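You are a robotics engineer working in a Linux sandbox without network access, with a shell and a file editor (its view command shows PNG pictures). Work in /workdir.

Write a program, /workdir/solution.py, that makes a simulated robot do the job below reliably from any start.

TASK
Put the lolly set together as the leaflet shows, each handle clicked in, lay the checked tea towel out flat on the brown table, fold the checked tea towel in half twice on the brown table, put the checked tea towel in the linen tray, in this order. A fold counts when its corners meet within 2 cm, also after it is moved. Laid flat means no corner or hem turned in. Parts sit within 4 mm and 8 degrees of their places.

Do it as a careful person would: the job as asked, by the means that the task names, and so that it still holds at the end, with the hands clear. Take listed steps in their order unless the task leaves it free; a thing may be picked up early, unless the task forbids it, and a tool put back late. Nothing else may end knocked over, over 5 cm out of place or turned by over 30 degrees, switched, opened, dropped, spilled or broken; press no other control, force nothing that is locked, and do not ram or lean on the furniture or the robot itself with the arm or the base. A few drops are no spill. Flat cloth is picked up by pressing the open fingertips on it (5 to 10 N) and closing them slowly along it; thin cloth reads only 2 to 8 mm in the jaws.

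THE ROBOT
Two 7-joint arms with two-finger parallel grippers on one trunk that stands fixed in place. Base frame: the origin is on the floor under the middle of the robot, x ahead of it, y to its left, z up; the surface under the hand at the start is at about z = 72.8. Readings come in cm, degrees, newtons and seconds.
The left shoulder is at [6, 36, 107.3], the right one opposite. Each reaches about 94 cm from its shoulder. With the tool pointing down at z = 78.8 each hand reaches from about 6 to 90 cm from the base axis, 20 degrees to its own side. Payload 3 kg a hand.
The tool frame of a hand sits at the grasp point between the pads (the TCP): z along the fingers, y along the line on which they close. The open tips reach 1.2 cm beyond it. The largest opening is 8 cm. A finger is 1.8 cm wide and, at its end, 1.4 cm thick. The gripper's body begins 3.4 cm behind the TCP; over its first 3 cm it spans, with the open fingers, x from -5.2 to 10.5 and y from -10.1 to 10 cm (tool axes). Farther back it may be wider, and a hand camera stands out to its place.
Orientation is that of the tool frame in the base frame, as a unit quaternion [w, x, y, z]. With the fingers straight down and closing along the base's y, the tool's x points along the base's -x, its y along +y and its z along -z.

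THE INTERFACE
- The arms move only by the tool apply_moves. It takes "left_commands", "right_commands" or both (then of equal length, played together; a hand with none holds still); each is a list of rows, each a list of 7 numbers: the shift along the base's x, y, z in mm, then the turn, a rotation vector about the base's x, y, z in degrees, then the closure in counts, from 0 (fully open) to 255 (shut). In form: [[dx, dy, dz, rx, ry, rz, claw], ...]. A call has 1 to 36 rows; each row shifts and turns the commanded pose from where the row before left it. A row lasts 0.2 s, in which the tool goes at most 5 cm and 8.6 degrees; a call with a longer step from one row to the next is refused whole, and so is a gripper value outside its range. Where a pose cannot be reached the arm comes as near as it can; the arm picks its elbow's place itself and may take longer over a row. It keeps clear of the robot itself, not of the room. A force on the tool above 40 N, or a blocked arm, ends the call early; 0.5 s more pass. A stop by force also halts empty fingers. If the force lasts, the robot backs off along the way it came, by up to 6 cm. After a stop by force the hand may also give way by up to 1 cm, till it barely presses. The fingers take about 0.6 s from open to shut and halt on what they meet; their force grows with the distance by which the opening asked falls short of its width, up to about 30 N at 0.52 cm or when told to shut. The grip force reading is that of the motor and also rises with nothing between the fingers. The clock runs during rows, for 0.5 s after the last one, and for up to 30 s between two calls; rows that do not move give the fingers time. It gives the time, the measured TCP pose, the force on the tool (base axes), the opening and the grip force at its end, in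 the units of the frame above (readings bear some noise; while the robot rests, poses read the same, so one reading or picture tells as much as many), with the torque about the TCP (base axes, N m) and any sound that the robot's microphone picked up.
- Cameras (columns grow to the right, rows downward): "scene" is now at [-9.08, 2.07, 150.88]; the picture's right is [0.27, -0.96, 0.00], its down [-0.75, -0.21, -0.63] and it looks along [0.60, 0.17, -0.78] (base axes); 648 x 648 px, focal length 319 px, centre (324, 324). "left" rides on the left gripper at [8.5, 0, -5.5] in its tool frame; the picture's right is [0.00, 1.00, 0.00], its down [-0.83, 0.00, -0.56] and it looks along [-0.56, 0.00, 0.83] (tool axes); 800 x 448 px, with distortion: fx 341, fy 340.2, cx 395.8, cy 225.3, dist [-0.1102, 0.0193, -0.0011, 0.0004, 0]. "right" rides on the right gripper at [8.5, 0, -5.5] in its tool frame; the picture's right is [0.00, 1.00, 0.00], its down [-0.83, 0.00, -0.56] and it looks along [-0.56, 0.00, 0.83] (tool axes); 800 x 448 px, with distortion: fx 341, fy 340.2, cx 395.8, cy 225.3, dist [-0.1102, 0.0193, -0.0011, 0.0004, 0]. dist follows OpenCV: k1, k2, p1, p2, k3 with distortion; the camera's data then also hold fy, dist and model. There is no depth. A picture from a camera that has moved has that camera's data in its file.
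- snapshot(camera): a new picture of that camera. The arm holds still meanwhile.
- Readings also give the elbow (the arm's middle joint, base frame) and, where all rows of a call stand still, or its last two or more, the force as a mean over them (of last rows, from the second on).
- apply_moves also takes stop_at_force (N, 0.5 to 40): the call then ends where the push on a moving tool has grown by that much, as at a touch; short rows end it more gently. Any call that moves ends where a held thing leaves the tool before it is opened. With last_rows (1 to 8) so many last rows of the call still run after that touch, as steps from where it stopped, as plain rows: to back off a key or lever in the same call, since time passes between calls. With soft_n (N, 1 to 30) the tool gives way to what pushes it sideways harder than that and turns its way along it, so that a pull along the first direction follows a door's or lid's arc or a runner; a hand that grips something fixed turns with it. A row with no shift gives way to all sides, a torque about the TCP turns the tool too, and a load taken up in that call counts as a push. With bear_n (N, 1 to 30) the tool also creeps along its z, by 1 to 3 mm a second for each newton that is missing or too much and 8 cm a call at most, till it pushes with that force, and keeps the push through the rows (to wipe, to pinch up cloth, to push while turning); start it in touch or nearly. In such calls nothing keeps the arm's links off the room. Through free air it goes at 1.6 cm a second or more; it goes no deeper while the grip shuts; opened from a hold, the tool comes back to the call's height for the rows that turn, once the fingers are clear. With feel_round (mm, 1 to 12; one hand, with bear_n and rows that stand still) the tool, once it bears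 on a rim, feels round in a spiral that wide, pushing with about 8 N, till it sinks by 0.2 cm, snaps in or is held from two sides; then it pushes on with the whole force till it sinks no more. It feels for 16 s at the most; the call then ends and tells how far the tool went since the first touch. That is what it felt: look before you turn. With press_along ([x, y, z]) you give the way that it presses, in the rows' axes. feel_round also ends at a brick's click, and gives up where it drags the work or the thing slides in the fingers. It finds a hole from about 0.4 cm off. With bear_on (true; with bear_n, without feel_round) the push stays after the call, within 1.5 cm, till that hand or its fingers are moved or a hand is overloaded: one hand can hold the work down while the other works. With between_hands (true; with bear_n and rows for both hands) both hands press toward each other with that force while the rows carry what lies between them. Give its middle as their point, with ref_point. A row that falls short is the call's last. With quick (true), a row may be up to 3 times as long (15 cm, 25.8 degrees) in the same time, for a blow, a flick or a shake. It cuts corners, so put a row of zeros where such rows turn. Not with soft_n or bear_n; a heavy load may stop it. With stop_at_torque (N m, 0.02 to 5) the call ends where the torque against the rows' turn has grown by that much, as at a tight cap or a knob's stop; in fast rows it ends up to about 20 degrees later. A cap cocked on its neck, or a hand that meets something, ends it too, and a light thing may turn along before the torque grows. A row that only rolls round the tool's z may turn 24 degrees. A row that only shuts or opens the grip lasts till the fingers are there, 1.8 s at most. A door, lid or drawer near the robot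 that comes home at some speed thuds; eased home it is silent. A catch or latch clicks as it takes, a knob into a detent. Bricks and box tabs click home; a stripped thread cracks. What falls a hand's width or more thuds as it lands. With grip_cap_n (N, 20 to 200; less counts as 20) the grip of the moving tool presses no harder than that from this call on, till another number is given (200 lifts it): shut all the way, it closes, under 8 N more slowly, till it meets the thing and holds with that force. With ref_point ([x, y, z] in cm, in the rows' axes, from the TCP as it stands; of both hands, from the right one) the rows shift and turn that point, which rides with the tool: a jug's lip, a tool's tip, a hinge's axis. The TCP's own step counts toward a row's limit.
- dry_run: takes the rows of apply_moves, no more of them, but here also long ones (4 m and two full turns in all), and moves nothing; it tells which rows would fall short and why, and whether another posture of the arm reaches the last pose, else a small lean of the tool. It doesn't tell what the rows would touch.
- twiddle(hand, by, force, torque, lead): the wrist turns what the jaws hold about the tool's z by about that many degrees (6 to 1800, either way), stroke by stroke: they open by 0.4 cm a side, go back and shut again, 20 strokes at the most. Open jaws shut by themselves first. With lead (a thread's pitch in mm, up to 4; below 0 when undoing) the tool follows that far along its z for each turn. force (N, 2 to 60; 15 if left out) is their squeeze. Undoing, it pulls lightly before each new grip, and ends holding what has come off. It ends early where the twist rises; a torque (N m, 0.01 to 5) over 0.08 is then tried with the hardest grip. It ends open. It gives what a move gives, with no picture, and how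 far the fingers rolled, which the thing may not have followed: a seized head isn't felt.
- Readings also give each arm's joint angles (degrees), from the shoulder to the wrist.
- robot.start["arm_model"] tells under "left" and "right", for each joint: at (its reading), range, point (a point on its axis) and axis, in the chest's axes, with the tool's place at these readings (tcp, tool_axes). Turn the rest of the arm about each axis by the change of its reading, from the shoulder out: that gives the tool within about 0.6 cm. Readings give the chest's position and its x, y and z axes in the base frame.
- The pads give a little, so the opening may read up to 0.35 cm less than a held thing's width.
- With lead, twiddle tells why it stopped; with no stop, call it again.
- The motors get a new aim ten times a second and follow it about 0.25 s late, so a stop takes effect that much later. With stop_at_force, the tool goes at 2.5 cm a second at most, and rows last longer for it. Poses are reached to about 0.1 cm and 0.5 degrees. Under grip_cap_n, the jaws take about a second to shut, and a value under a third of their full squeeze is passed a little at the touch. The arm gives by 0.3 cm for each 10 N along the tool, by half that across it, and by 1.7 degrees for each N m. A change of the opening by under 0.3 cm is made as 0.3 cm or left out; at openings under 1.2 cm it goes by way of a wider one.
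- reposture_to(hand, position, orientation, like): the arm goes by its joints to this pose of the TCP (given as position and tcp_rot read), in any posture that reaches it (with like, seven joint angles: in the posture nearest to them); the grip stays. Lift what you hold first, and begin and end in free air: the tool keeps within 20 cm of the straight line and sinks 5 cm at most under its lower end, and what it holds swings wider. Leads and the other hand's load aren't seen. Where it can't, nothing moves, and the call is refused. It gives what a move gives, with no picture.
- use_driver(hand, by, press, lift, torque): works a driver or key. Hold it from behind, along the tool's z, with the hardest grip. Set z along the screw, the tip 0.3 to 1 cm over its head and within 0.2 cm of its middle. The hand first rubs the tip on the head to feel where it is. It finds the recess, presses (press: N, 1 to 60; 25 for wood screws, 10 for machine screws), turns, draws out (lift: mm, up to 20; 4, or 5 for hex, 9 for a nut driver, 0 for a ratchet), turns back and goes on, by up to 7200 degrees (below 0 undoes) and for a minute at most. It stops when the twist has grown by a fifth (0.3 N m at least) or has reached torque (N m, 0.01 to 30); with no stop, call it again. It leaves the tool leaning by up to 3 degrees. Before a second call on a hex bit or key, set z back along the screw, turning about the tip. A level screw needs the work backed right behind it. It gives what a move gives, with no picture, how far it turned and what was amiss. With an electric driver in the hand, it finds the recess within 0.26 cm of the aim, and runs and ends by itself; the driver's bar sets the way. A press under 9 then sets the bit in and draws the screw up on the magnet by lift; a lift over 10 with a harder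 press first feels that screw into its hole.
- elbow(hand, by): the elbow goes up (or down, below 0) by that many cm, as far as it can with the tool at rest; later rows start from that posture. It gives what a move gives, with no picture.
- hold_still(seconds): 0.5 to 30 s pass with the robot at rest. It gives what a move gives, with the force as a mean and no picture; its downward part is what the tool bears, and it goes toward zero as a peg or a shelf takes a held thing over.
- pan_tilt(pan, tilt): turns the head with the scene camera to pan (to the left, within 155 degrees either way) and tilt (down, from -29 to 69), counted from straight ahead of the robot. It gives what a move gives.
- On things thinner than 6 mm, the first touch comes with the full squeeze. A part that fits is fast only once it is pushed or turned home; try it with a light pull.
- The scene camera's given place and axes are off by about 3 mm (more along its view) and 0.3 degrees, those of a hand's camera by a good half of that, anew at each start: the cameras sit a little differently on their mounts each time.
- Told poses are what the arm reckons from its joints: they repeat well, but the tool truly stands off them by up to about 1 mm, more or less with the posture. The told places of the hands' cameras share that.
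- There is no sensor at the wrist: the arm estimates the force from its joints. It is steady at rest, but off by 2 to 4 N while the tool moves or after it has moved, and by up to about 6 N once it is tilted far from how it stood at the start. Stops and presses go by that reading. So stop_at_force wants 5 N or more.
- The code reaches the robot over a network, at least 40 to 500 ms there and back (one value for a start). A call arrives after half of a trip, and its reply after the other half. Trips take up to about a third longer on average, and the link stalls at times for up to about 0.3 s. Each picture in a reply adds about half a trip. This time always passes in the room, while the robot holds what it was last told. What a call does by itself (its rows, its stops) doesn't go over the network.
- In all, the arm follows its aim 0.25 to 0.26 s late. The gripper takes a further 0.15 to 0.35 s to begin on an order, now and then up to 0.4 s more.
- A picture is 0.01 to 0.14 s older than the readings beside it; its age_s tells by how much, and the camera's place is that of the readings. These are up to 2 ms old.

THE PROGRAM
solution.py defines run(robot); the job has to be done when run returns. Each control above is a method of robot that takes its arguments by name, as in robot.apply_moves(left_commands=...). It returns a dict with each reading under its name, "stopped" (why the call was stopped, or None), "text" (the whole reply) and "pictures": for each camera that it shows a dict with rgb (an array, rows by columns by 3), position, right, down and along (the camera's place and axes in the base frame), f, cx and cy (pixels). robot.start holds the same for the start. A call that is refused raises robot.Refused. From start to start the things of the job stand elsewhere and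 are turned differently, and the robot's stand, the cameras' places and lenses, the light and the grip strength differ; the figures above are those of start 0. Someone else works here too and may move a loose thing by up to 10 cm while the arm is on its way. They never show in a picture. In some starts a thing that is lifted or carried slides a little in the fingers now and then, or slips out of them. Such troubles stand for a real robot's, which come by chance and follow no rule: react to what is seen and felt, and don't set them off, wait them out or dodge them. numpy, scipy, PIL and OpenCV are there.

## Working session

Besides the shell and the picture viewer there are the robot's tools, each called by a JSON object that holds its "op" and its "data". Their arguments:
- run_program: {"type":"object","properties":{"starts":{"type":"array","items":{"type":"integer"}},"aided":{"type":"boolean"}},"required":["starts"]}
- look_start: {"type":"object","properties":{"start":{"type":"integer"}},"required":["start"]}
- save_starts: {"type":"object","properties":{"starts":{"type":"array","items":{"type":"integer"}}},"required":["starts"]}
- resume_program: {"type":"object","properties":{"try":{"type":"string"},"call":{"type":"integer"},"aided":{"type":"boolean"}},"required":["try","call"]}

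Start 0 reads:
clock: 0.0
left_position: [57.76, 39.41, 104.96]
left_tcp_rot: [0.0, 0.0, 1.0, 0.0]
left_wrist_force: [0.0, 0.0, 0.0]
left_wrist_torque: [0.0, 0.0, 0.0]
left_gripper_width: 7.99
left_finger_force: 0.1
left_joint angles: [-3.7, -3.6, -0.1, 126.1, 0.0, 57.5, -3.8]
left_elbow: [12.2, 36.4, 139.4]
right_position: [62.86, -18.77, 101.94]
right_tcp_rot: [0.0, 0.0, 1.0, 0.0]
right_wrist_force: [0.0, 0.0, 0.0]
right_wrist_torque: [0.0, 0.0, 0.0]
right_gripper_width: 7.99
right_finger_force: 0.2
right_joint angles: [12.8, 10.7, 4.2, 112.6, -0.9, 56.7, 17.5]
right_elbow: [19.5, -32.29, 136.78]
chest position: [0.01, -0.02, 107.32]
chest axes: [[1.0, -0.0001, 0.0], [0.0001, 1.0, 0.0], [0.0, 0.0, 1.0]]
head pan, tilt: [15.8, 51.0]
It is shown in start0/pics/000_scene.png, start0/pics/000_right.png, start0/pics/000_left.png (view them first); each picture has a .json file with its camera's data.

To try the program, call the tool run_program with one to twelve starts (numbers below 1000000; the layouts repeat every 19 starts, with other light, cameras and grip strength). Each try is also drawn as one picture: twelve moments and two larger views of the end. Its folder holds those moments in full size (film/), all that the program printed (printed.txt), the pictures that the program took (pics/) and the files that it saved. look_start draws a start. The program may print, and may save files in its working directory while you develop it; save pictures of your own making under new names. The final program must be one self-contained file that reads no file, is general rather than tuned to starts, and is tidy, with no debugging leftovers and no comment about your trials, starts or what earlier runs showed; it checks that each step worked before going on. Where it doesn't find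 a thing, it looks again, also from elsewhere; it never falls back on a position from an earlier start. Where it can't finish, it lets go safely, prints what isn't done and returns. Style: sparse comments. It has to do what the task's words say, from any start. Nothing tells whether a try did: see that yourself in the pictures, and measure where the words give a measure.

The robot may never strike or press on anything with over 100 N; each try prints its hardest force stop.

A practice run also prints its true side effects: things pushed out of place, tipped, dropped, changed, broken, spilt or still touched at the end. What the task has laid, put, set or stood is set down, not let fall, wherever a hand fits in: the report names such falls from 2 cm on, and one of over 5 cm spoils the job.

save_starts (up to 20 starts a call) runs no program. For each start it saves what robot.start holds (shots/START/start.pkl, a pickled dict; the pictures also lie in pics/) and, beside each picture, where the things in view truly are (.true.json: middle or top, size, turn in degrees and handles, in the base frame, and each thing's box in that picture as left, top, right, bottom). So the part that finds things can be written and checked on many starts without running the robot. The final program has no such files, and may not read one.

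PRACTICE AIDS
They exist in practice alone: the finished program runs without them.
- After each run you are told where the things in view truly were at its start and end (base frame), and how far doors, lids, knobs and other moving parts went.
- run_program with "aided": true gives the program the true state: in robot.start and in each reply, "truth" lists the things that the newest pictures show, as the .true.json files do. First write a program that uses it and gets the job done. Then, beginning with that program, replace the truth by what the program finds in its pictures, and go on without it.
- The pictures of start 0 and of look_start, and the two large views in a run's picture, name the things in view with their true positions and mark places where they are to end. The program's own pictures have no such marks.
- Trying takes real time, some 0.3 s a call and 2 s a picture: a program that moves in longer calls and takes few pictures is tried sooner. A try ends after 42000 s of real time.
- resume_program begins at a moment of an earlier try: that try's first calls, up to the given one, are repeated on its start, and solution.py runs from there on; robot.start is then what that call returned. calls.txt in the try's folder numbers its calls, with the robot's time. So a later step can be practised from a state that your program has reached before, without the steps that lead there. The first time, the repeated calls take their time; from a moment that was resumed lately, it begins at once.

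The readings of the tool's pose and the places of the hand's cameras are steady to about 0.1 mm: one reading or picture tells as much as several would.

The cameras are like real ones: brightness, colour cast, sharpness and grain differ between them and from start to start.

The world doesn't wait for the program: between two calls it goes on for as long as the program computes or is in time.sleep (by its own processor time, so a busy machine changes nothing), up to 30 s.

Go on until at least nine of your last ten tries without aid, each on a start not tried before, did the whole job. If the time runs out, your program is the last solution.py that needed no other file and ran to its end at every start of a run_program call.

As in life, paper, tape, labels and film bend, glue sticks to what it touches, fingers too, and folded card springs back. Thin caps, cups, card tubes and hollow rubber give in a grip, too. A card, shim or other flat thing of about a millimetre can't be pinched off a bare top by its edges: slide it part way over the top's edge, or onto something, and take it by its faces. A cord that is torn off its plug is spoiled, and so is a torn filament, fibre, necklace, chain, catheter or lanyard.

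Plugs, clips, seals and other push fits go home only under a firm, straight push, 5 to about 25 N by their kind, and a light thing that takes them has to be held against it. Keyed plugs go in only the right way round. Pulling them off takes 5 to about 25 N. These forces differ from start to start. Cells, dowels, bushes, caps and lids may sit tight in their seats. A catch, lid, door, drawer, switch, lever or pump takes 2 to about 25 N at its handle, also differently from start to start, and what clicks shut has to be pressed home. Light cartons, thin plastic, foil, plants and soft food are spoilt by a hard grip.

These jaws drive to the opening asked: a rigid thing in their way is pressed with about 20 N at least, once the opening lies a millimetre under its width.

```bash
cd /workdir && ls -laR . | head -50 && cat start0/pics/*.json; nproc; free -g; python3 -c "import cv2, numpy, scipy; print(cv2.__version__, numpy.__version__, scipy.__version__)"; pip list 2>/dev/null
```

```text
.:
total 16
drwxr-xr-x  4 agent agent 4096 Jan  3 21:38 .
drwxr-xr-x 22 root  root  4096 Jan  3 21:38 ..
drwxr-xr-x  2 agent agent 4096 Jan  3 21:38 pics
drwxr-xr-x  3 agent agent 4096 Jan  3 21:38 start0

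./pics:
total 8
drwxr-xr-x 2 agent agent 4096 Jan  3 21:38 .
drwxr-xr-x 4 agent agent 4096 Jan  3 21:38 ..

./start0:
total 12
drwxr-xr-x 3 agent agent 4096 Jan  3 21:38 .
drwxr-xr-x 4 agent agent 4096 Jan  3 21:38 ..
drwxr-xr-x 2 agent agent 4096 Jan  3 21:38 pics

./start0/pics:
total 1396
drwxr-xr-x 2 agent agent   4096 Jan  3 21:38 .
drwxr-xr-x 3 agent agent   4096 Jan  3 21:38 ..
-rw-r--r-- 1 agent agent    272 Jan  1  1970 000_left.json
-rw-r--r-- 1 agent agent 405185 Jan  1  1970 000_left.png
-rw-r--r-- 1 agent agent    273 Jan  1  1970 000_right.json
-rw-r--r-- 1 agent agent 408124 Jan  1  1970 000_right.png
-rw-r--r-- 1 agent agent    195 Jan  1  1970 000_scene.json
-rw-r--r-- 1 agent agent 590591 Jan  1  1970 000_scene.png
{"position": [49.19, 39.43, 110.59], "right": [0.0003, 1.0, 0.0011], "down": [0.8273, -0.0009, 0.5617], "along": [0.5617, 0.0007, -0.8273], "f": 341.0, "cx": 395.8, "cy": 225.3, "fy": 340.2, "dist": [-0.1102, 0.0193, -0.0011, 0.0004, 0], "model": "radial", "age_s": 0.039}{"position": [54.31, -18.81, 107.48], "right": [-0.0002, 1.0, 0.0021], "down": [0.8272, -0.001, 0.5619], "along": [0.5619, 0.0019, -0.8272], "f": 341.0, "cx": 395.8, "cy": 225.3, "fy": 340.2, "dist": [-0.1102, 0.0193, -0.0011, 0.0004, 0], "model": "radial", "age_s": 0.034}{"position": [-9.08, 2.07, 150.88], "right": [0.2723, -0.9622, 0.0], "down": [-0.7483, -0.2118, -0.6287], "along": [0.6049, 0.1712, -0.7777], "f": 318.6, "cx": 324.0, "cy": 324.0, "age_s": 0.046}2
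               total        used        free      shared  buff/cache   available
Mem:               3           0           3           0           0           3
Swap:              0           0           0
4.12.0 2.3.5 1.16.1
```

View /workdir/start0/pics/000_scene.png

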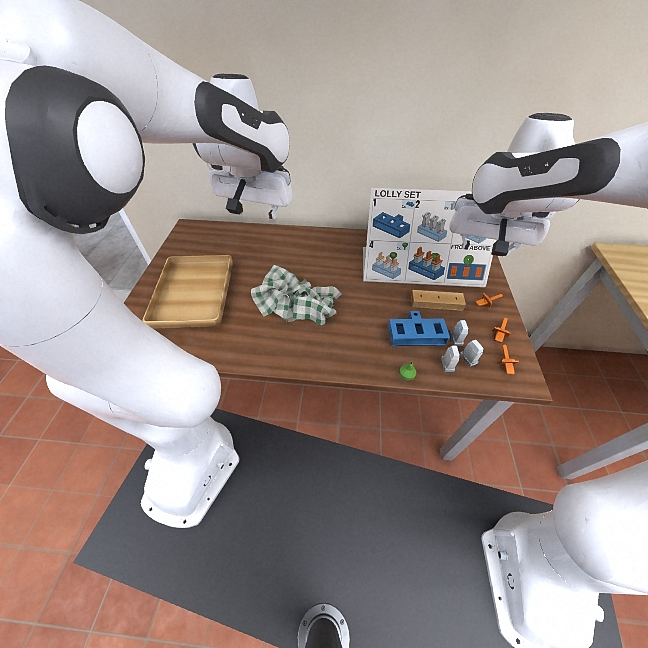

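View /workdir/start0/pics/000_right.png

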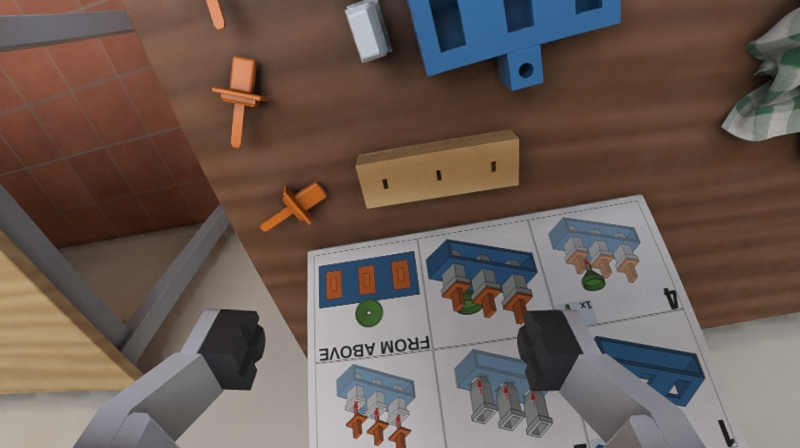

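View /workdir/start0/pics/000_left.png

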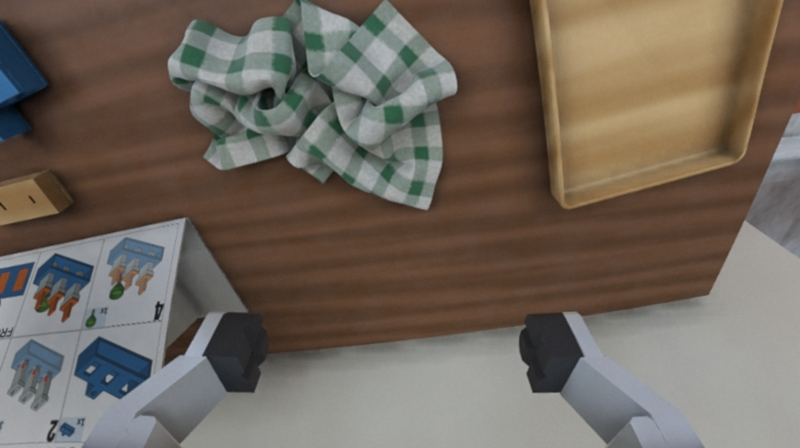

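{"op": "save_starts", "data": {"starts": [0,1,2,3,4,5,6,7,8,9,10,11,12,13,14,15,16,17,18]}}

```text
shots/0: start.pkl, 
shots/1: start.pkl, 
shots/2: start.pkl, 
shots/3: start.pkl, pics/000_scene.true.json, pics/000_right.true.json, pics/000_left.true.json
shots/4: start.pkl, 
shots/5: start.pkl, pics/000_scene.true.json, pics/000_right.true.json, pics/000_left.true.json
shots/6: start.pkl, 
shots/7: start.pkl, 
shots/8: start.pkl, 
shots/9: start.pkl, 
shots/10: start.pkl, 
shots/11: start.pkl, 
shots/12: start.pkl, pics/000_scene.true.json, pics/000_right.true.json, pics/000_left.true.json
shots/13: start.pkl, pics/000_scene.true.json, pics/000_right.true.json, pics/000_left.true.json
shots/14: start.pkl, pics/000_scene.true.json, pics/000_right.true.json, pics/000_left.true.json
shots/15: start.pkl, pics/000_scene.true.json, pics/000_right.true.json, pics/000_left.true.json
shots/16: start.pkl, 
shots/17: start.pkl, 
shots/18: start.pkl, 
```

{"op": "look_start", "data": {"start": 1}}

```text
clock: 0.0
left_position: [68.34, 15.07, 102.81]
left_tcp_rot: [0.001, 0.0, 1.0, 0.0]
left_wrist_force: [0.0, 0.0, 0.0]
left_wrist_torque: [0.0, 0.0, 0.0]
left_gripper_width: 7.99
left_finger_force: 0.0
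left_joint angles: [14.2, 21.2, 5.0, 96.3, -2.1, 62.6, 19.9]
left_elbow: [24.3, 30.61, 133.8]
right_position: [44.61, -35.44, 108.8]
right_tcp_rot: [-0.001, -0.001, 1.0, 0.0]
right_wrist_force: [0.0, 0.0, 0.0]
right_wrist_torque: [0.0, 0.0, 0.0]
right_gripper_width: 7.99
right_finger_force: 0.1
right_joint angles: [0.3, -29.4, 0.5, 145.3, 0.3, 64.2, 0.5]
right_elbow: [-2.29, -36.02, 138.89]
chest position: [-0.02, -0.02, 107.31]
chest axes: [[1.0, 0.0004, 0.0], [-0.0004, 1.0, 0.0], [0.0, 0.0, 1.0]]
head pan, tilt: [-9.7, 45.6]
pictures: runs/002_start1/pics/000_scene.png, runs/002_start1/pics/000_right.png, runs/002_start1/pics/000_left.png
```

```bash
cd /workdir && ls shots/0 shots/0/pics shots/3/pics runs runs/*; cat shots/3/pics/000_scene.true.json; python3 -c "
import pickle
d=pickle.load(open('shots/3/start.pkl','rb'))
for k,v in d.items():
    if k!='pictures': print(k,repr(v))
for k,v in d['pictures'].items():
    print(k,{a:(b if a!='rgb' else b.shape) for a,b in v.items()})
"
```

```text
runs:
002_start1

runs/002_start1:
pics

shots/0:
pics
start.pkl

shots/0/pics:
000_left.json
000_left.png
000_right.json
000_right.png
000_scene.json
000_scene.png

shots/3/pics:
000_left.json
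000_left.png
000_left.true.json
000_right.json
000_right.png
000_right.true.json
000_scene.json
000_scene.png
000_scene.true.json
{"time_s": 0.0, "things": [{"name": "lolly stand", "centre": [63.0, -27.6, 74.4], "size": [16.4, 10.4, 4.2], "yaw": -85.0, "tilt": 0, "foot_top_z": [72.3, 76.5], "box": [400, 283, 450, 311]}, {"name": "filling funnel", "centre": [51.0, -14.8, 75.0], "size": [4.4, 4.4, 5.4], "yaw": -75.0, "tilt": 180, "foot_top_z": [72.3, 77.7], "box": [383, 312, 396, 327]}, {"name": "lolly mould", "centre": [49.4, -27.3, 75.9], "size": [2.7, 4.7, 7.2], "yaw": -84.0, "tilt": 180, "foot_top_z": [72.3, 79.5], "box": [419, 313, 433, 335]}, {"name": "lolly mould", "centre": [51.5, -33.3, 75.9], "size": [2.7, 4.7, 7.2], "yaw": -75.0, "tilt": 180, "foot_top_z": [72.3, 79.5], "box": [435, 310, 452, 332]}, {"name": "lolly mould", "centre": [51.5, -40.9, 75.9], "size": [2.7, 4.7, 7.2], "yaw": -77.0, "tilt": 180, "foot_top_z": [72.3, 79.5], "box": [456, 313, 475, 334]}, {"name": "lolly handle", "centre": [61.5, -1.7, 73.9], "size": [2.7, 4.7, 8.6], "yaw": 158.0, "tilt": 106, "foot_top_z": [71.4, 76.3], "box": [348, 285, 361, 304]}, {"name": "lolly handle", "centre": [60.4, -46.4, 73.9], "size": [2.7, 4.7, 8.6], "yaw": 132.0, "tilt": 106, "foot_top_z": [71.4, 76.3], "box": [464, 301, 484, 316]}, {"name": "lolly handle", "centre": [71.0, -12.3, 73.9], "size": [2.7, 4.7, 8.6], "yaw": -178.0, "tilt": 106, "foot_top_z": [71.4, 76.3], "box": [377, 270, 390, 289]}, {"name": "checked tea towel", "centre": [54.2, 15.1, 74.5], "corners": [[69.7, 23.0, 72.4], [51.6, 27.2, 75.5], [44.3, 13.4, 75.7], [55.3, 3.4, 75.7]], "top_z": 78.9, "own_corners": [[47.0, 10.7, 73.2], [54.8, 3.4, 72.3], [64.9, 24.6, 72.3], [46.8, 21.0, 74.9]], "lies_open": 0.21, "box": [276, 275, 341, 327]}, {"name":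 "brown table", "top": [71.8, 11.7, 72.3], "size": [128.0, 70.0], "yaw": -79.0}, {"name": "tray", "top": [53.4, 56.0, 72.9], "size": [21.8, 29.8], "yaw": -96.0}, {"name": "drying block", "centre": [75.9, -26.7, 73.8], "size": [16.4, 5.2, 3.0], "yaw": -79.0, "tilt": 0, "foot_top_z": [72.3, 75.3], "box": [397, 267, 441, 282]}]}stopped None
text 'clock: 0.0\nleft_position: [61.3, 24.33, 104.24]\nleft_tcp_rot: [0.0, 0.0, 1.0, 0.0]\nleft_wrist_force: [0.0, 0.0, 0.0]\nleft_wrist_torque: [0.0, 0.0, 0.0]\nleft_gripper_width: 8.01\nleft_finger_force: 0.0\nleft_joint angles: [7.0, 4.6, 5.0, 117.2, -0.5, 58.3, 12.3]\nleft_elbow: [16.51, 34.0, 138.11]\nright_position: [55.25, -29.62, 102.13]\nright_tcp_rot: [0.0, 0.0, 1.0, 0.0]\nright_wrist_force: [0.0, 0.0, 0.0]\nright_wrist_torque: [0.0, 0.0, 0.0]\nright_gripper_width: 8.01\nright_finger_force: 0.0\nright_joint angles: [4.4, -5.3, 3.0, 132.5, 0.3, 52.7, 7.1]\nright_elbow: [11.19, -35.19, 139.49]\nchest position: [-0.0, 0.02, 107.3]\nchest axes: [[1.0, 0.0, 0.0], [0.0, 1.0, 0.0], [0.0, 0.0, 1.0]]\nhead pan, tilt: [7.9, 54.3]'
clock 0.0
left_position [61.3, 24.33, 104.24]
left_tcp_rot [0.0, 0.0, 1.0, 0.0]
left_wrist_force [0.0, 0.0, 0.0]
left_wrist_torque [0.0, 0.0, 0.0]
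left_gripper_width 8.01
left_finger_force 0.0
left_joint angles [7.0, 4.6, 5.0, 117.2, -0.5, 58.3, 12.3]
left_elbow [16.51, 34.0, 138.11]
right_position [55.25, -29.62, 102.13]
right_tcp_rot [0.0, 0.0, 1.0, 0.0]
right_wrist_force [0.0, 0.0, 0.0]
right_wrist_torque [0.0, 0.0, 0.0]
right_gripper_width 8.01
right_finger_force 0.0
right_joint angles [4.4, -5.3, 3.0, 132.5, 0.3, 52.7, 7.1]
right_elbow [11.19, -35.19, 139.49]
chest position [-0.0, 0.02, 107.3]
chest axes [[1.0, 0.0, 0.0], [0.0, 1.0, 0.0], [0.0, 0.0, 1.0]]
head pan, tilt [7.9, 54.3]
arm_model {'left': {'at': [7.01, 4.56, 5.02, 117.21, -0.5, 58.27, 12.31], 'range': [[-164.0, 164.0], [-99.0, 99.0], [-164.0, 164.0], [6.0, 174.0], [-164.0, 164.0], [-33.0, 179.0], [-209.0, 119.0]], 'point': [[6.0, 36.0, 0.0], [6.0, 36.0, 0.0], [8.49, 35.69, 31.5], [16.54, 33.98, 30.85], [52.7, 26.19, 17.65], [52.7, 26.19, 17.65], [61.3, 24.32, 6.95]], 'axis': [[0.0, 0.0, -1.0], [0.1221, 0.9925, 0.0], [-0.0789, 0.0097, -0.9968], [0.2081, 0.9781, -0.007], [-0.8309, 0.1805, 0.5263], [0.2126, 0.9771, 0.0005], [0.0003, -0.0006, 1.0]], 'slides': [False, False, False, False, False, False, False], 'tcp': [61.29, 24.33, -3.05], 'tool_axes': [[-1.0, -0.0005, 0.0003], [-0.0005, 1.0, 0.0006], [-0.0003, 0.0006, -1.0]]}, 'right': {'at': [4.41, -5.28, 2.95, 132.55, 0.33, 52.71, 7.13], 'range': [[-164.0, 164.0], [-99.0, 99.0], [-164.0, 164.0], [6.0, 174.0], [-164.0, 164.0], [-33.0, 179.0], [-209.0, 119.0]], 'point': [[6.0, -36.0, 0.0], [6.0, -36.0, 0.0], [3.1, -36.22, 31.47], [11.25, -35.17, 32.22], [46.52, -30.7, 15.53], [46.52, -30.7, 15.53], [55.26, -29.61, 4.84]], 'axis': [[0.0, 0.0, 1.0], [-0.0768, 0.997, 0.0], [-0.0917, -0.0071, 0.9958], [-0.1279, 0.9918, -0.0047], [0.7896, 0.0989, -0.6056], [-0.1244, 0.9922, -0.0002], [0.0003, -0.0002, -1.0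]], 'slides': [False, False, False, False, False, False, False], 'tcp': [55.26, -29.61, -5.16], 'tool_axes': [[-1.0, -0.0003, -0.0003], [-0.0003, 1.0, -0.0002], [0.0003, -0.0002, -1.0]]}}
scene {'position': array([ -9.19,   0.99, 150.44]), 'right': array([ 0.1371, -0.9906,  0.    ]), 'down': array([-0.8048, -0.1114, -0.583 ]), 'along': array([ 0.5775,  0.0799, -0.8124]), 'f': 262.9, 'cx': 324.0, 'cy': 324.0, 'age_s': 0.022, 'rgb': (648, 648, 3)}
right {'position': array([ 46.71, -29.66, 107.67]), 'right': array([ 0.0017,  1.    , -0.0015]), 'down': array([ 8.263e-01, -6.000e-04,  5.632e-01]), 'along': array([ 0.5632, -0.0022, -0.8263]), 'f': 341.0, 'cx': 395.8, 'cy': 225.3, 'fy': 340.2, 'dist': array([-0.1102,  0.0193, -0.0011,  0.0004,  0.    ]), 'model': 'radial', 'age_s': 0.036, 'rgb': (448, 800, 3)}
left {'position': array([ 52.73,  24.35, 109.9 ]), 'right': array([ 1.6e-03,  1.0e+00, -6.0e-04]), 'down': array([ 0.8265, -0.001 ,  0.5629]), 'along': array([ 0.563 , -0.0013, -0.8265]), 'f': 341.0, 'cx': 395.8, 'cy': 225.3, 'fy': 340.2, 'dist': array([-0.1102,  0.0193, -0.0011,  0.0004,  0.    ]), 'model': 'radial', 'age_s': 0.036, 'rgb': (448, 800, 3)}
```

View /workdir/runs/002_start1/pics/000_scene.png

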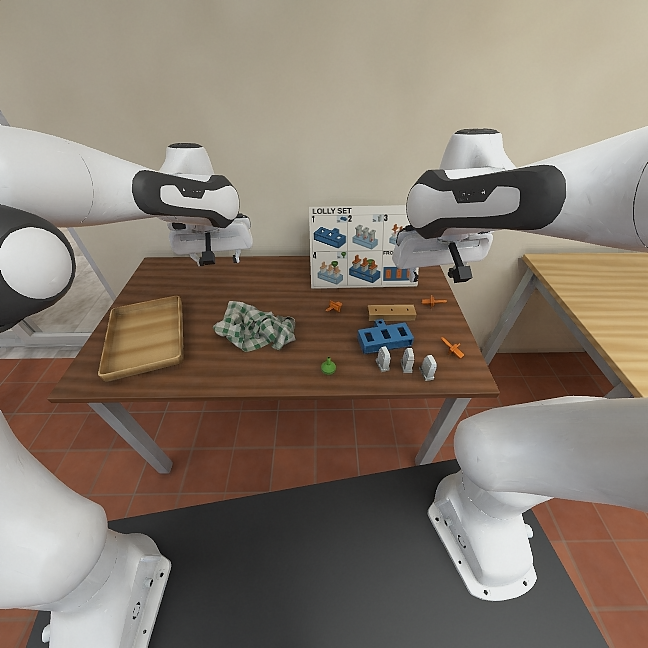

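```bash
cd /workdir && mkdir -p dev && python3 -c "
import cv2, numpy as np, json, pickle
ims=[]
for s in range(19):
    d=pickle.load(open(f'shots/{s}/start.pkl','rb'))
    c=d['pictures']['scene']
    # top view
    res=0.3
    xs=np.arange(110,25,-res); ys=np.arange(85,-85,-res)
    X,Y=np.meshgrid(xs,ys,indexing='ij')
    P=np.stack([X,Y,np.full_like(X,73)],-1)-c['position']
    z=P@c['along']; u=c['cx']+c['f']*(P@c['right'])/z; v=c['cy']+c['f']*(P@c['down'])/z
    im=cv2.remap(c['rgb'],u.astype('f4'),v.astype('f4'),cv2.INTER_CUBIC)[...,::-1].copy()
    cv2.putText(im,str(s),(5,25),0,0.9,(0,0,255),2)
    ims.append(im)
    print(s,c['f'],c['position'],d['left_position'],d['right_position'],d['chest position'],d['head pan, tilt'],d['pictures']['left']['f'],d['pictures']['left']['dist'])
ims.append(ims[0]*0);ims.append(ims[0]*0)
cv2.imwrite('dev/a.png',np.vstack([np.hstack(ims[i*3:i*3+3]) for i in range(4)]))
cv2.imwrite('dev/b.png',np.vstack([np.hstack(ims[i*3:i*3+3]) for i in range(4,7)]))
for s in [5,12,13,14,15]:
    print(s)
    for t in json.load(open(f'shots/{s}/pics/000_scene.true.json'))['things']:
        t.pop('box',None);print('  ',list(t.values()))
"
```

```text
0 318.6 [ -9.08   2.07 150.88] [57.76, 39.41, 104.96] [62.86, -18.77, 101.94] [0.01, -0.02, 107.32] [15.8, 51.0] 341.0 [-0.1102  0.0193 -0.0011  0.0004  0.    ]
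1 313.2 [ -8.44  -1.37 151.61] [68.34, 15.07, 102.81] [44.61, -35.44, 108.8] [-0.02, -0.02, 107.31] [-9.7, 45.6] 341.0 [-0.1102  0.0193 -0.0011  0.0004  0.    ]
2 250.0 [ -8.76   0.44 150.93] [59.43, 15.48, 106.24] [62.82, -28.14, 101.79] [-0.02, 0.0, 107.29] [3.3, 50.6] 341.0 [-0.1102  0.0193 -0.0011  0.0004  0.    ]
3 262.9 [ -9.19   0.99 150.44] [61.3, 24.33, 104.24] [55.25, -29.62, 102.13] [-0.0, 0.02, 107.3] [7.9, 54.3] 341.0 [-0.1102  0.0193 -0.0011  0.0004  0.    ]
4 287.9 [ -9.62  -0.51 149.9 ] [64.71, 22.16, 107.1] [51.17, -25.93, 105.06] [0.01, 0.01, 107.29] [-4.3, 58.8] 341.0 [-0.1102  0.0193 -0.0011  0.0004  0.    ]
5 283.0 [-8.6000e+00 -5.0000e-02  1.5117e+02] [62.1, 21.38, 101.66] [51.65, -37.3, 104.48] [0.01, -0.01, 107.3] [-0.4, 48.9] 341.0 [-0.1102  0.0193 -0.0011  0.0004  0.    ]
6 243.0 [ -9.22   2.35 150.81] [53.05, 39.55, 105.66] [63.75, -13.55, 100.47] [-0.0, -0.0, 107.29] [18.1, 51.5] 341.0 [-0.1102  0.0193 -0.0011  0.0004  0.    ]
7 297.4 [ -8.26  -1.4  151.95] [62.21, -3.28, 107.22] [40.8, -45.76, 100.95] [-0.01, -0.01, 107.29] [-9.8, 43.3] 341.0 [-0.1102  0.0193 -0.0011  0.0004  0.    ]
8 335.4 [ -8.46  -0.47 151.4 ] [62.97, 12.21, 99.43] [50.41, -42.0, 105.7] [-0.0, 0.03, 107.3] [-3.4, 47.2] 341.0 [-0.1102  0.0193 -0.0011  0.0004  0.    ]
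9 297.1 [ -9.05  -0.54 150.56] [47.98, 6.87, 102.13] [48.33, -48.27, 101.88] [0.0, 0.01, 107.31] [-4.2, 53.4] 341.0 [-0.1102  0.0193 -0.0011  0.0004  0.    ]
10 308.9 [ -8.84   1.56 151.04] [55.51, 39.45, 104.47] [60.16, -16.4, 108.22] [0.02, 0.02, 107.31] [11.7, 49.8] 341.0 [-0.1102  0.0193 -0.0011  0.0004  0.    ]
11 298.7 [ -8.73   1.9  151.33] [49.47, 27.78, 106.96] [61.35, -14.12, 102.2] [0.01, -0.01, 107.3] [13.9, 47.7] 341.0 [-0.1102  0.0193 -0.0011  0.0004  0.    ]
12 249.1 [ -8.45  -1.26 151.56] [63.28, 0.91, 106.36] [55.57, -39.48, 98.56] [-0.01, 0.0, 107.3] [-9.1, 46.0] 341.0 [-0.1102  0.0193 -0.0011  0.0004  0.    ]
13 331.0 [ -8.66   1.37 151.26] [58.21, 27.14, 106.56] [61.89, -24.45, 100.4] [0.02, -0.01, 107.3] [10.1, 48.2] 341.0 [-0.1102  0.0193 -0.0011  0.0004  0.    ]
14 246.7 [ -8.95  -1.3  150.83] [40.73, 5.47, 107.14] [43.35, -48.5, 106.97] [-0.01, 0.02, 107.3] [-9.9, 51.4] 341.0 [-0.1102  0.0193 -0.0011  0.0004  0.    ]
15 322.3 [ -9.24  -0.88 150.36] [64.86, 17.2, 103.36] [49.27, -26.22, 102.11] [-0.0, 0.0, 107.31] [-7.0, 55.1] 341.0 [-0.1102  0.0193 -0.0011  0.0004  0.    ]
16 335.7 [ -9.27  -0.98 150.34] [59.63, 18.04, 101.53] [55.58, -33.9, 105.75] [-0.02, 0.01, 107.29] [-7.8, 55.1] 341.0 [-0.1102  0.0193 -0.0011  0.0004  0.    ]
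17 261.1 [ -8.77   1.93 151.26] [55.25, 32.94, 99.92] [48.11, -5.93, 101.8] [-0.01, -0.01, 107.29] [14.2, 48.1] 341.0 [-0.1102  0.0193 -0.0011  0.0004  0.    ]
18 315.5 [ -8.38  -1.76 151.85] [57.52, 2.27, 100.46] [39.12, -43.49, 99.05] [-0.0, 0.0, 107.3] [-12.4, 43.9] 341.0 [-0.1102  0.0193 -0.0011  0.0004  0.    ]
5
   ['lolly stand', [60.4, -19.5, 74.7], [16.4, 10.4, 4.2], 81.0, 0, [72.6, 76.8]]
   ['filling funnel', [35.9, -26.0, 75.3], [4.4, 4.4, 5.4], -92.0, 180, [72.6, 78.0]]
   ['lolly mould', [47.7, -21.2, 76.2], [2.7, 4.7, 7.2], -92.0, 180, [72.6, 79.8]]
   ['lolly mould', [43.5, -29.9, 76.2], [2.7, 4.7, 7.2], -131.0, 180, [72.6, 79.8]]
   ['lolly mould', [38.1, -48.9, 76.2], [2.7, 4.7, 7.2], -92.0, 180, [72.6, 79.8]]
   ['lolly handle', [42.8, -33.3, 74.2], [2.7, 4.7, 8.6], -168.0, 106, [71.8, 76.7]]
   ['lolly handle', [67.0, -39.0, 74.2], [2.7, 4.7, 8.6], 25.0, 106, [71.8, 76.7]]
   ['lolly handle', [59.2, -55.9, 74.2], [2.7, 4.7, 8.6], 117.0, 106, [71.8, 76.7]]
   ['checked tea towel', [52.1, 3.1, 74.8], [[69.1, 7.6, 73.3], [56.6, 18.6, 72.8], [39.4, -0.3, 74.5], [48.6, -10.2, 73.3]], 80.0, [[42.5, 1.3, 72.7], [48.6, -10.2, 73.3], [64.3, 8.8, 72.7], [51.7, 16.6, 72.9]], 0.25]
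   ['brown table', [66.9, -2.7, 72.6], [128.0, 70.0], -101.0]
   ['tray', [69.3, 44.1, 73.2], [21.8, 29.8], -117.0]
   ['drying block', [56.3, -39.9, 74.1], [16.4, 5.2, 3.0], -101.0, 0, [72.6, 75.6]]
   ['linen tray', [69.3, 44.1, 74.4], [23.0, 31.0, 3.5], -117.0, 0, [72.6, 76.1]]
   ['lolly set leaflet', [83.8, -39.8, 85.9], [42.0, 19.3, 26.5], -99.0, 0, [72.6, 99.2]]
12
   ['lolly stand', [54.6, -48.9, 75.2], [16.4, 10.4, 4.2], -92.0, 0, [73.1, 77.3]]
   ['filling funnel', [46.9, -25.6, 75.8], [4.4, 4.4, 5.4], -81.0, 180, [73.1, 78.5]]
   ['lolly mould', [54.1, -29.7, 76.7], [2.7, 4.7, 7.2], -94.0, 180, [73.1, 80.3]]
   ['lolly mould', [42.5, -43.4, 76.7], [2.7, 4.7, 7.2], -106.0, 180, [73.1, 80.3]]
   ['lolly mould', [40.8, -54.7, 76.7], [2.7, 4.7, 7.2], -67.0, 180, [73.1, 80.3]]
   ['lolly handle', [49.8, -66.2, 74.7], [2.7, 4.7, 8.6], 57.0, 106, [72.2, 77.1]]
   ['lolly handle', [68.7, -27.7, 74.7], [2.7, 4.7, 8.6], 33.0, 106, [72.2, 77.1]]
   ['lolly handle', [71.2, -66.3, 74.7], [2.7, 4.7, 8.6], -37.0, 106, [72.2, 77.1]]
   ['checked tea towel', [65.9, -8.3, 75.2], [[69.7, -19.7, 76.4], [78.0, 3.6, 74.6], [56.8, -0.9, 74.3], [55.5, -18.1, 74.4]], 80.7, [[58.9, -14.6, 73.2], [69.7, -19.7, 76.4], [72.1, 2.3, 73.2], [63.0, -4.1, 77.9]], 0.24]
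   ['brown table', [78.6, -14.6, 73.1], [128.0, 70.0], -102.0]
   ['tray', [74.7, 31.3, 73.7], [21.8, 29.8], -121.0]
   ['drying block', [67.5, -51.6, 74.6], [16.4, 5.2, 3.0], -102.0, 0, [73.1, 76.1]]
   ['lolly set leaflet', [93.2, -49.8, 86.3], [42.0, 19.3, 26.5], -103.0, 0, [73.1, 99.6]]
13
   ['lolly stand', [63.2, -24.7, 75.1], [16.4, 10.4, 4.2], -84.0, 0, [73.0, 77.2]]
   ['filling funnel', [46.2, -9.8, 75.7], [4.4, 4.4, 5.4], -95.0, 180, [73.0, 78.4]]
   ['lolly mould', [55.9, -9.8, 76.6], [2.7, 4.7, 7.2], -90.0, 180, [73.0, 80.2]]
   ['lolly mould', [51.9, -18.6, 76.6], [2.7, 4.7, 7.2], -96.0, 180, [73.0, 80.2]]
   ['lolly mould', [50.9, -37.4, 76.6], [2.7, 4.7, 7.2], -78.0, 180, [73.0, 80.2]]
   ['lolly handle', [54.1, 0.1, 74.6], [2.7, 4.7, 8.6], 65.0, 106, [72.1, 77.0]]
   ['lolly handle', [62.6, -42.0, 74.6], [2.7, 4.7, 8.6], 114.0, 106, [72.1, 77.0]]
   ['lolly handle', [68.7, -7.9, 74.6], [2.7, 4.7, 8.6], 146.0, 106, [72.1, 77.0]]
   ['checked tea towel', [65.1, 17.1, 75.1], [[80.4, 27.3, 73.4], [68.1, 32.5, 76.5], [53.9, 8.3, 73.7], [64.3, 4.2, 74.3]], 80.5, [[56.9, 12.7, 73.1], [64.3, 4.2, 74.3], [75.3, 28.1, 73.1], [60.7, 28.8, 73.2]], 0.25]
   ['brown table', [74.2, 15.3, 73.0], [128.0, 70.0], -84.0]
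   ['tray', [60.6, 60.0, 73.6], [21.8, 29.8], -95.0]
   ['drying block', [75.0, -23.3, 74.5], [16.4, 5.2, 3.0], -84.0, 0, [73.0, 76.0]]
   ['lolly set leaflet', [95.6, -16.6, 86.2], [42.0, 19.3, 26.5], -72.0, 0, [73.0, 99.5]]
14
   ['lolly stand', [58.5, -27.6, 74.7], [16.4, 10.4, 4.2], -8.0, 0, [72.6, 76.8]]
   ['filling funnel', [40.2, -34.3, 75.3], [4.4, 4.4, 5.4], -103.0, 180, [72.6, 78.0]]
   ['lolly mould', [39.8, -43.5, 76.2], [2.7, 4.7, 7.2], -91.0, 180, [72.6, 79.8]]
   ['lolly mould', [40.8, -50.5, 76.2], [2.7, 4.7, 7.2], -103.0, 180, [72.6, 79.8]]
   ['lolly mould', [39.1, -59.0, 76.2], [2.7, 4.7, 7.2], -77.0, 180, [72.6, 79.8]]
   ['lolly handle', [49.8, -37.2, 74.2], [2.7, 4.7, 8.6], 17.0, 106, [71.7, 76.7]]
   ['lolly handle', [48.4, -57.4, 74.2], [2.7, 4.7, 8.6], 69.0, 106, [71.7, 76.7]]
   ['lolly handle', [63.2, -71.5, 74.2], [2.7, 4.7, 8.6], -68.0, 106, [71.7, 76.7]]
   ['checked tea towel', [69.2, -8.4, 74.7], [[82.2, -1.8, 72.7], [70.3, 5.0, 74.8], [59.3, -17.4, 73.5], [72.9, -20.6, 73.9]], 79.5, [[61.9, -11.6, 72.7], [72.9, -20.6, 73.9], [77.8, 1.1, 72.8], [65.4, -0.4, 77.3]], 0.22]
   ['brown table', [75.1, -16.3, 72.6], [128.0, 70.0], -101.0]
   ['tray', [73.9, 26.3, 73.2], [21.8, 29.8], -111.0]
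   ['drying block', [64.2, -53.3, 74.1], [16.4, 5.2, 3.0], -101.0, 0, [72.6, 75.6]]
15
   ['lolly stand', [54.6, -35.0, 74.9], [16.4, 10.4, 4.2], -114.0, 0, [72.8, 77.0]]
   ['filling funnel', [45.9, -16.1, 75.5], [4.4, 4.4, 5.4], -112.0, 180, [72.8, 78.2]]
   ['lolly mould', [44.5, -30.6, 76.4], [2.7, 4.7, 7.2], -105.0, 180, [72.8, 80.0]]
   ['lolly mould', [48.0, -49.8, 76.4], [2.7, 4.7, 7.2], -118.0, 180, [72.8, 80.0]]
   ['lolly mould', [39.8, -34.5, 76.4], [2.7, 4.7, 7.2], -111.0, 180, [72.8, 80.0]]
   ['lolly handle', [60.7, -20.6, 74.4], [2.7, 4.7, 8.6], 177.0, 106, [71.9, 76.9]]
   ['lolly handle', [74.2, -28.6, 74.4], [2.7, 4.7, 8.6], 101.0, 106, [71.9, 76.9]]
   ['lolly handle', [63.5, -58.3, 74.4], [2.7, 4.7, 8.6], -44.0, 106, [71.9, 76.9]]
   ['checked tea towel', [72.4, 1.5, 74.9], [[76.4, -12.1, 76.0], [85.0, 14.4, 74.3], [65.2, 17.0, 72.9], [64.5, -12.7, 74.5]], 79.8, [[65.0, -5.5, 72.9], [76.4, -12.1, 76.0], [79.9, 12.8, 72.9], [65.2, 17.0, 72.9]], 0.29]
   ['brown table', [78.0, -6.4, 72.8], [128.0, 70.0], -103.0]
   ['tray', [72.7, 34.8, 73.4], [21.8, 29.8], -88.0]
   ['linen tray', [72.7, 34.8, 74.5], [23.0, 31.0, 3.5], -88.0, 0, [72.8, 76.3]]
   ['drying block', [65.8, -43.1, 74.3], [16.4, 5.2, 3.0], -103.0, 0, [72.8, 75.8]]
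```

View /workdir/dev/a.png

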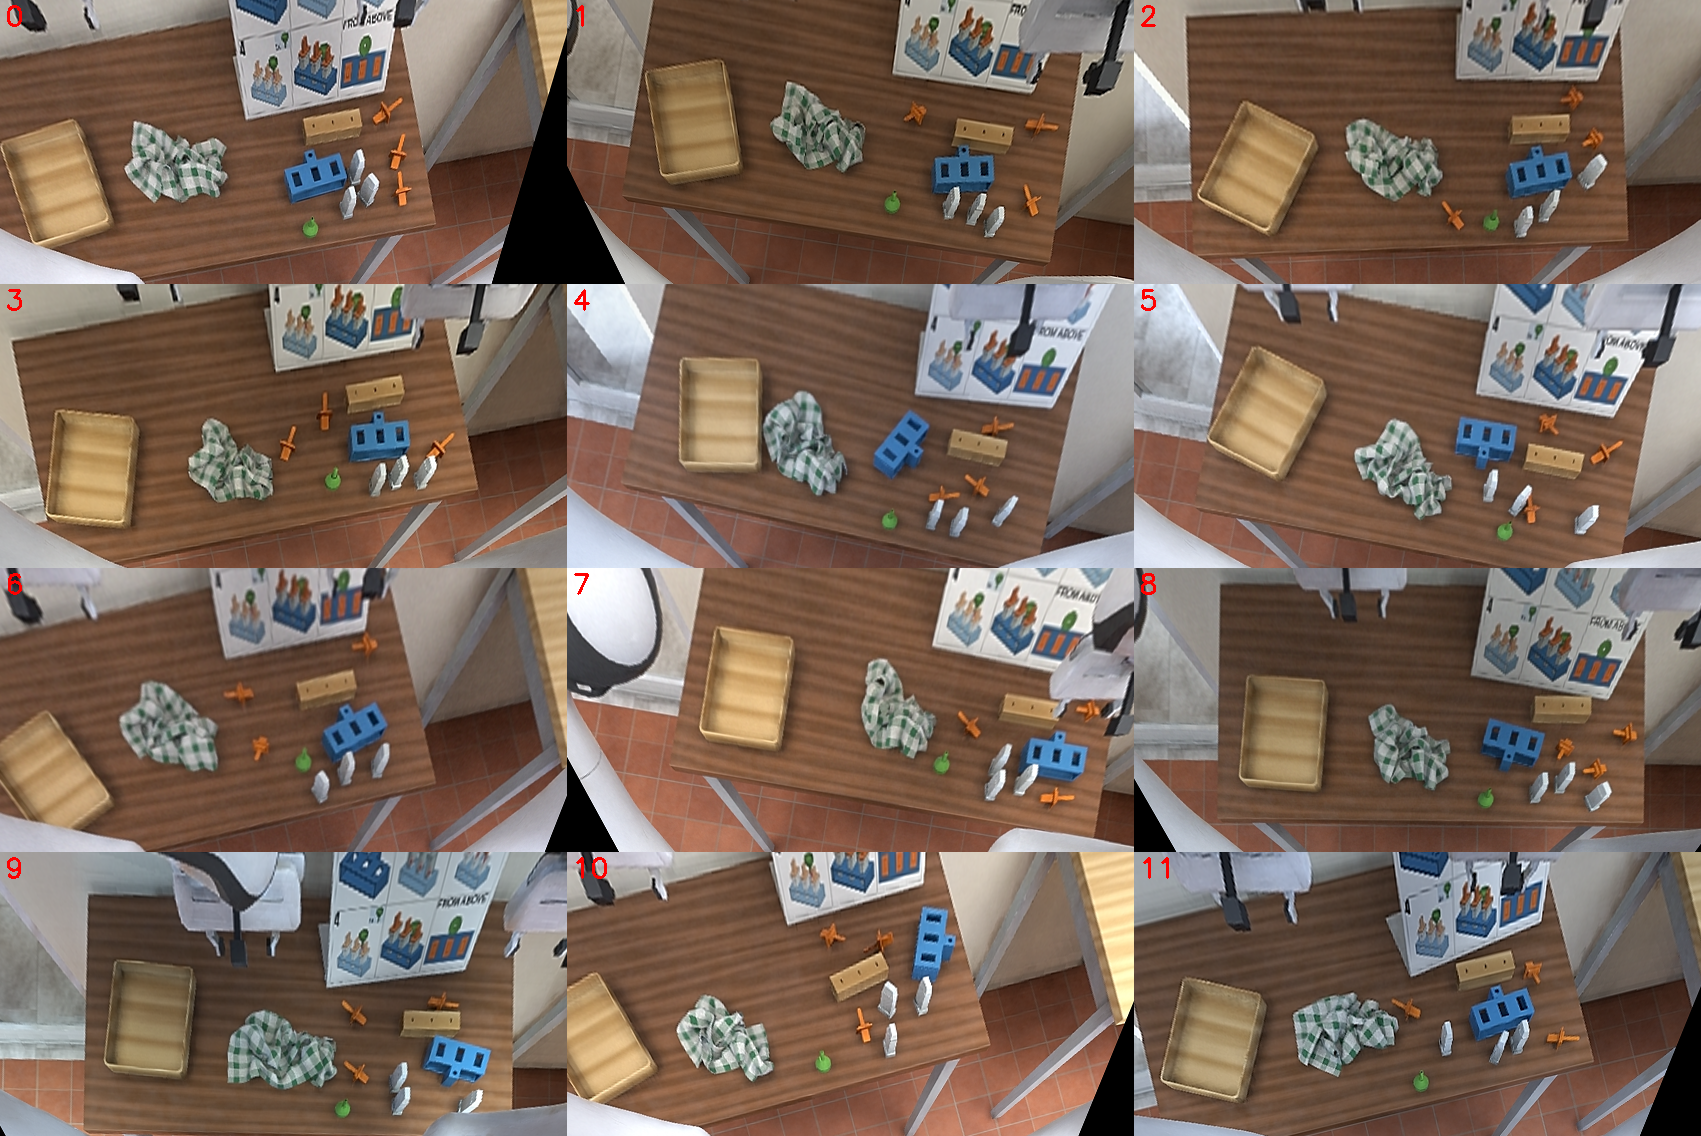

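View /workdir/dev/b.png

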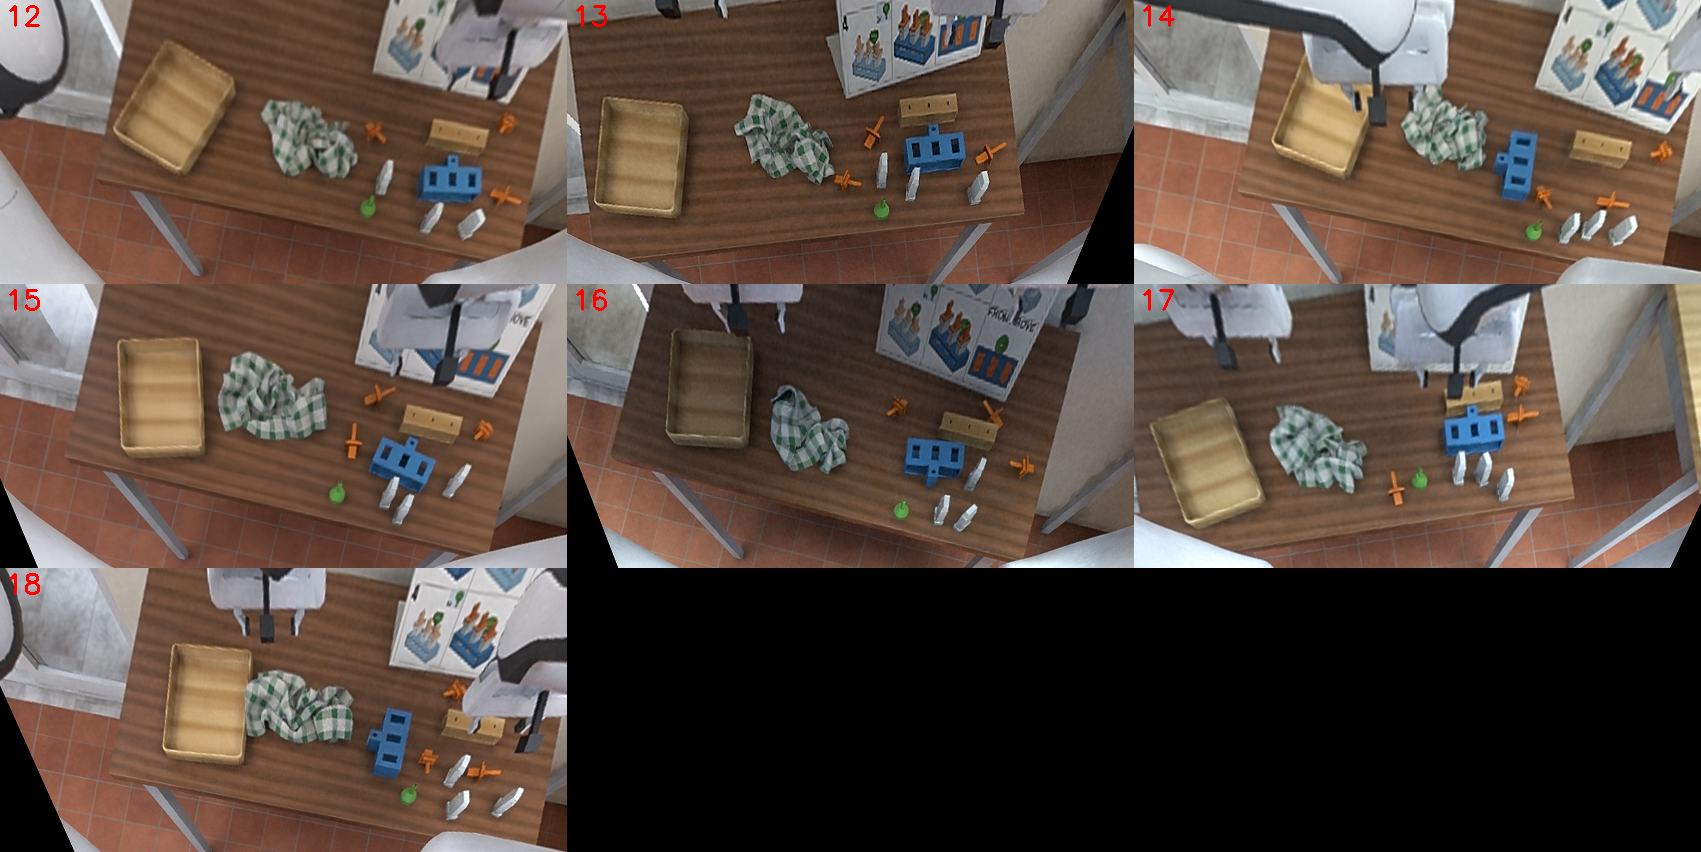

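```bash
cd /workdir && cat > solution.py <<'EOF'
import numpy as np, time, pickle, os
from scipy.spatial.transform import Rotation as Rot
def pose(r,h):
    q=r[h+'_tcp_rot']; return np.array(r[h+'_position'],float), Rot.from_quat([q[1],q[2],q[3],q[0]]).as_matrix()
DOWN=np.diag([-1.,1,-1])
def Rz(a): return Rot.from_euler('z',a,degrees=True).as_matrix()
def Ry(a): return Rot.from_euler('y',a,degrees=True).as_matrix()
def run(robot):
    last=[robot.start]
    print(os.getcwd(), [a for a in dir(robot) if not a.startswith('_')])
    print(robot.start.get('truth'))
    def go(h,p,R):
        p0,R0=pose(last[0],h)
        d=np.array(p)-p0; rv=Rot.from_matrix(R@R0.T).as_rotvec(degrees=True)
        n=int(max(np.linalg.norm(d)/4.5,np.linalg.norm(rv)/8))+1
        t=time.time()
        r=robot.apply_moves(**{h+'_commands':[[*(d*10/n),*(rv/n),0]]*n})
        last[0]=r
        print('rows',n,'real',round(time.time()-t,2),'clock',r['clock'],'err',pose(r,h)[0]-p,r['stopped'],list(r['pictures']))
        return r
    def look(h,target,dist,yaw,pitch):
        R=Rz(yaw)@Ry(pitch)@DOWN
        al=R@np.array([-0.56,0,0.83])
        p=np.array(target)-al*dist-R@np.array([8.5,0,-5.5])
        r=go(h,p,R)
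        t=time.time()
        s=robot.snapshot(camera=h)
        print('snap',round(time.time()-t,2),s.get('clock'),list(s.keys()))
        return r,s
    r,s=look('right',[79,-39,86],28,-9,-25)
    print(r['text']); print(s['text']); print({k:v for k,v in r.items() if k not in('pictures','text')})
    look('right',[60.4,-19.5,76],22,-9,34)
    look('right',[60.4,-19.5,76],20,-9,0)
    look('right',[60.4,-19.5,75],22,80,-15)
    look('right',[42.8,-31,75],20,40,20)
    look('right',[35.9,-26,75],20,80,-15)
    look('right',[38.1,-48.9,76],20,0,20)
    look('right',[38.1,-48.9,76],21,0,-20)
    look('right',[38.1,-48.9,76],21,-90,-20)
    look('right',[59.2,-55.9,74],17,-63,-10)
    look('right',[59.2,-55.9,74],14,-63,34)
    look('right',[59.2,-55.9,74],17,27,-10)
    look('right',[50,-40,73],42,0,34)
    look('left',[52,3,73],30,0,34)
EOF
```

```text
(no output)
```

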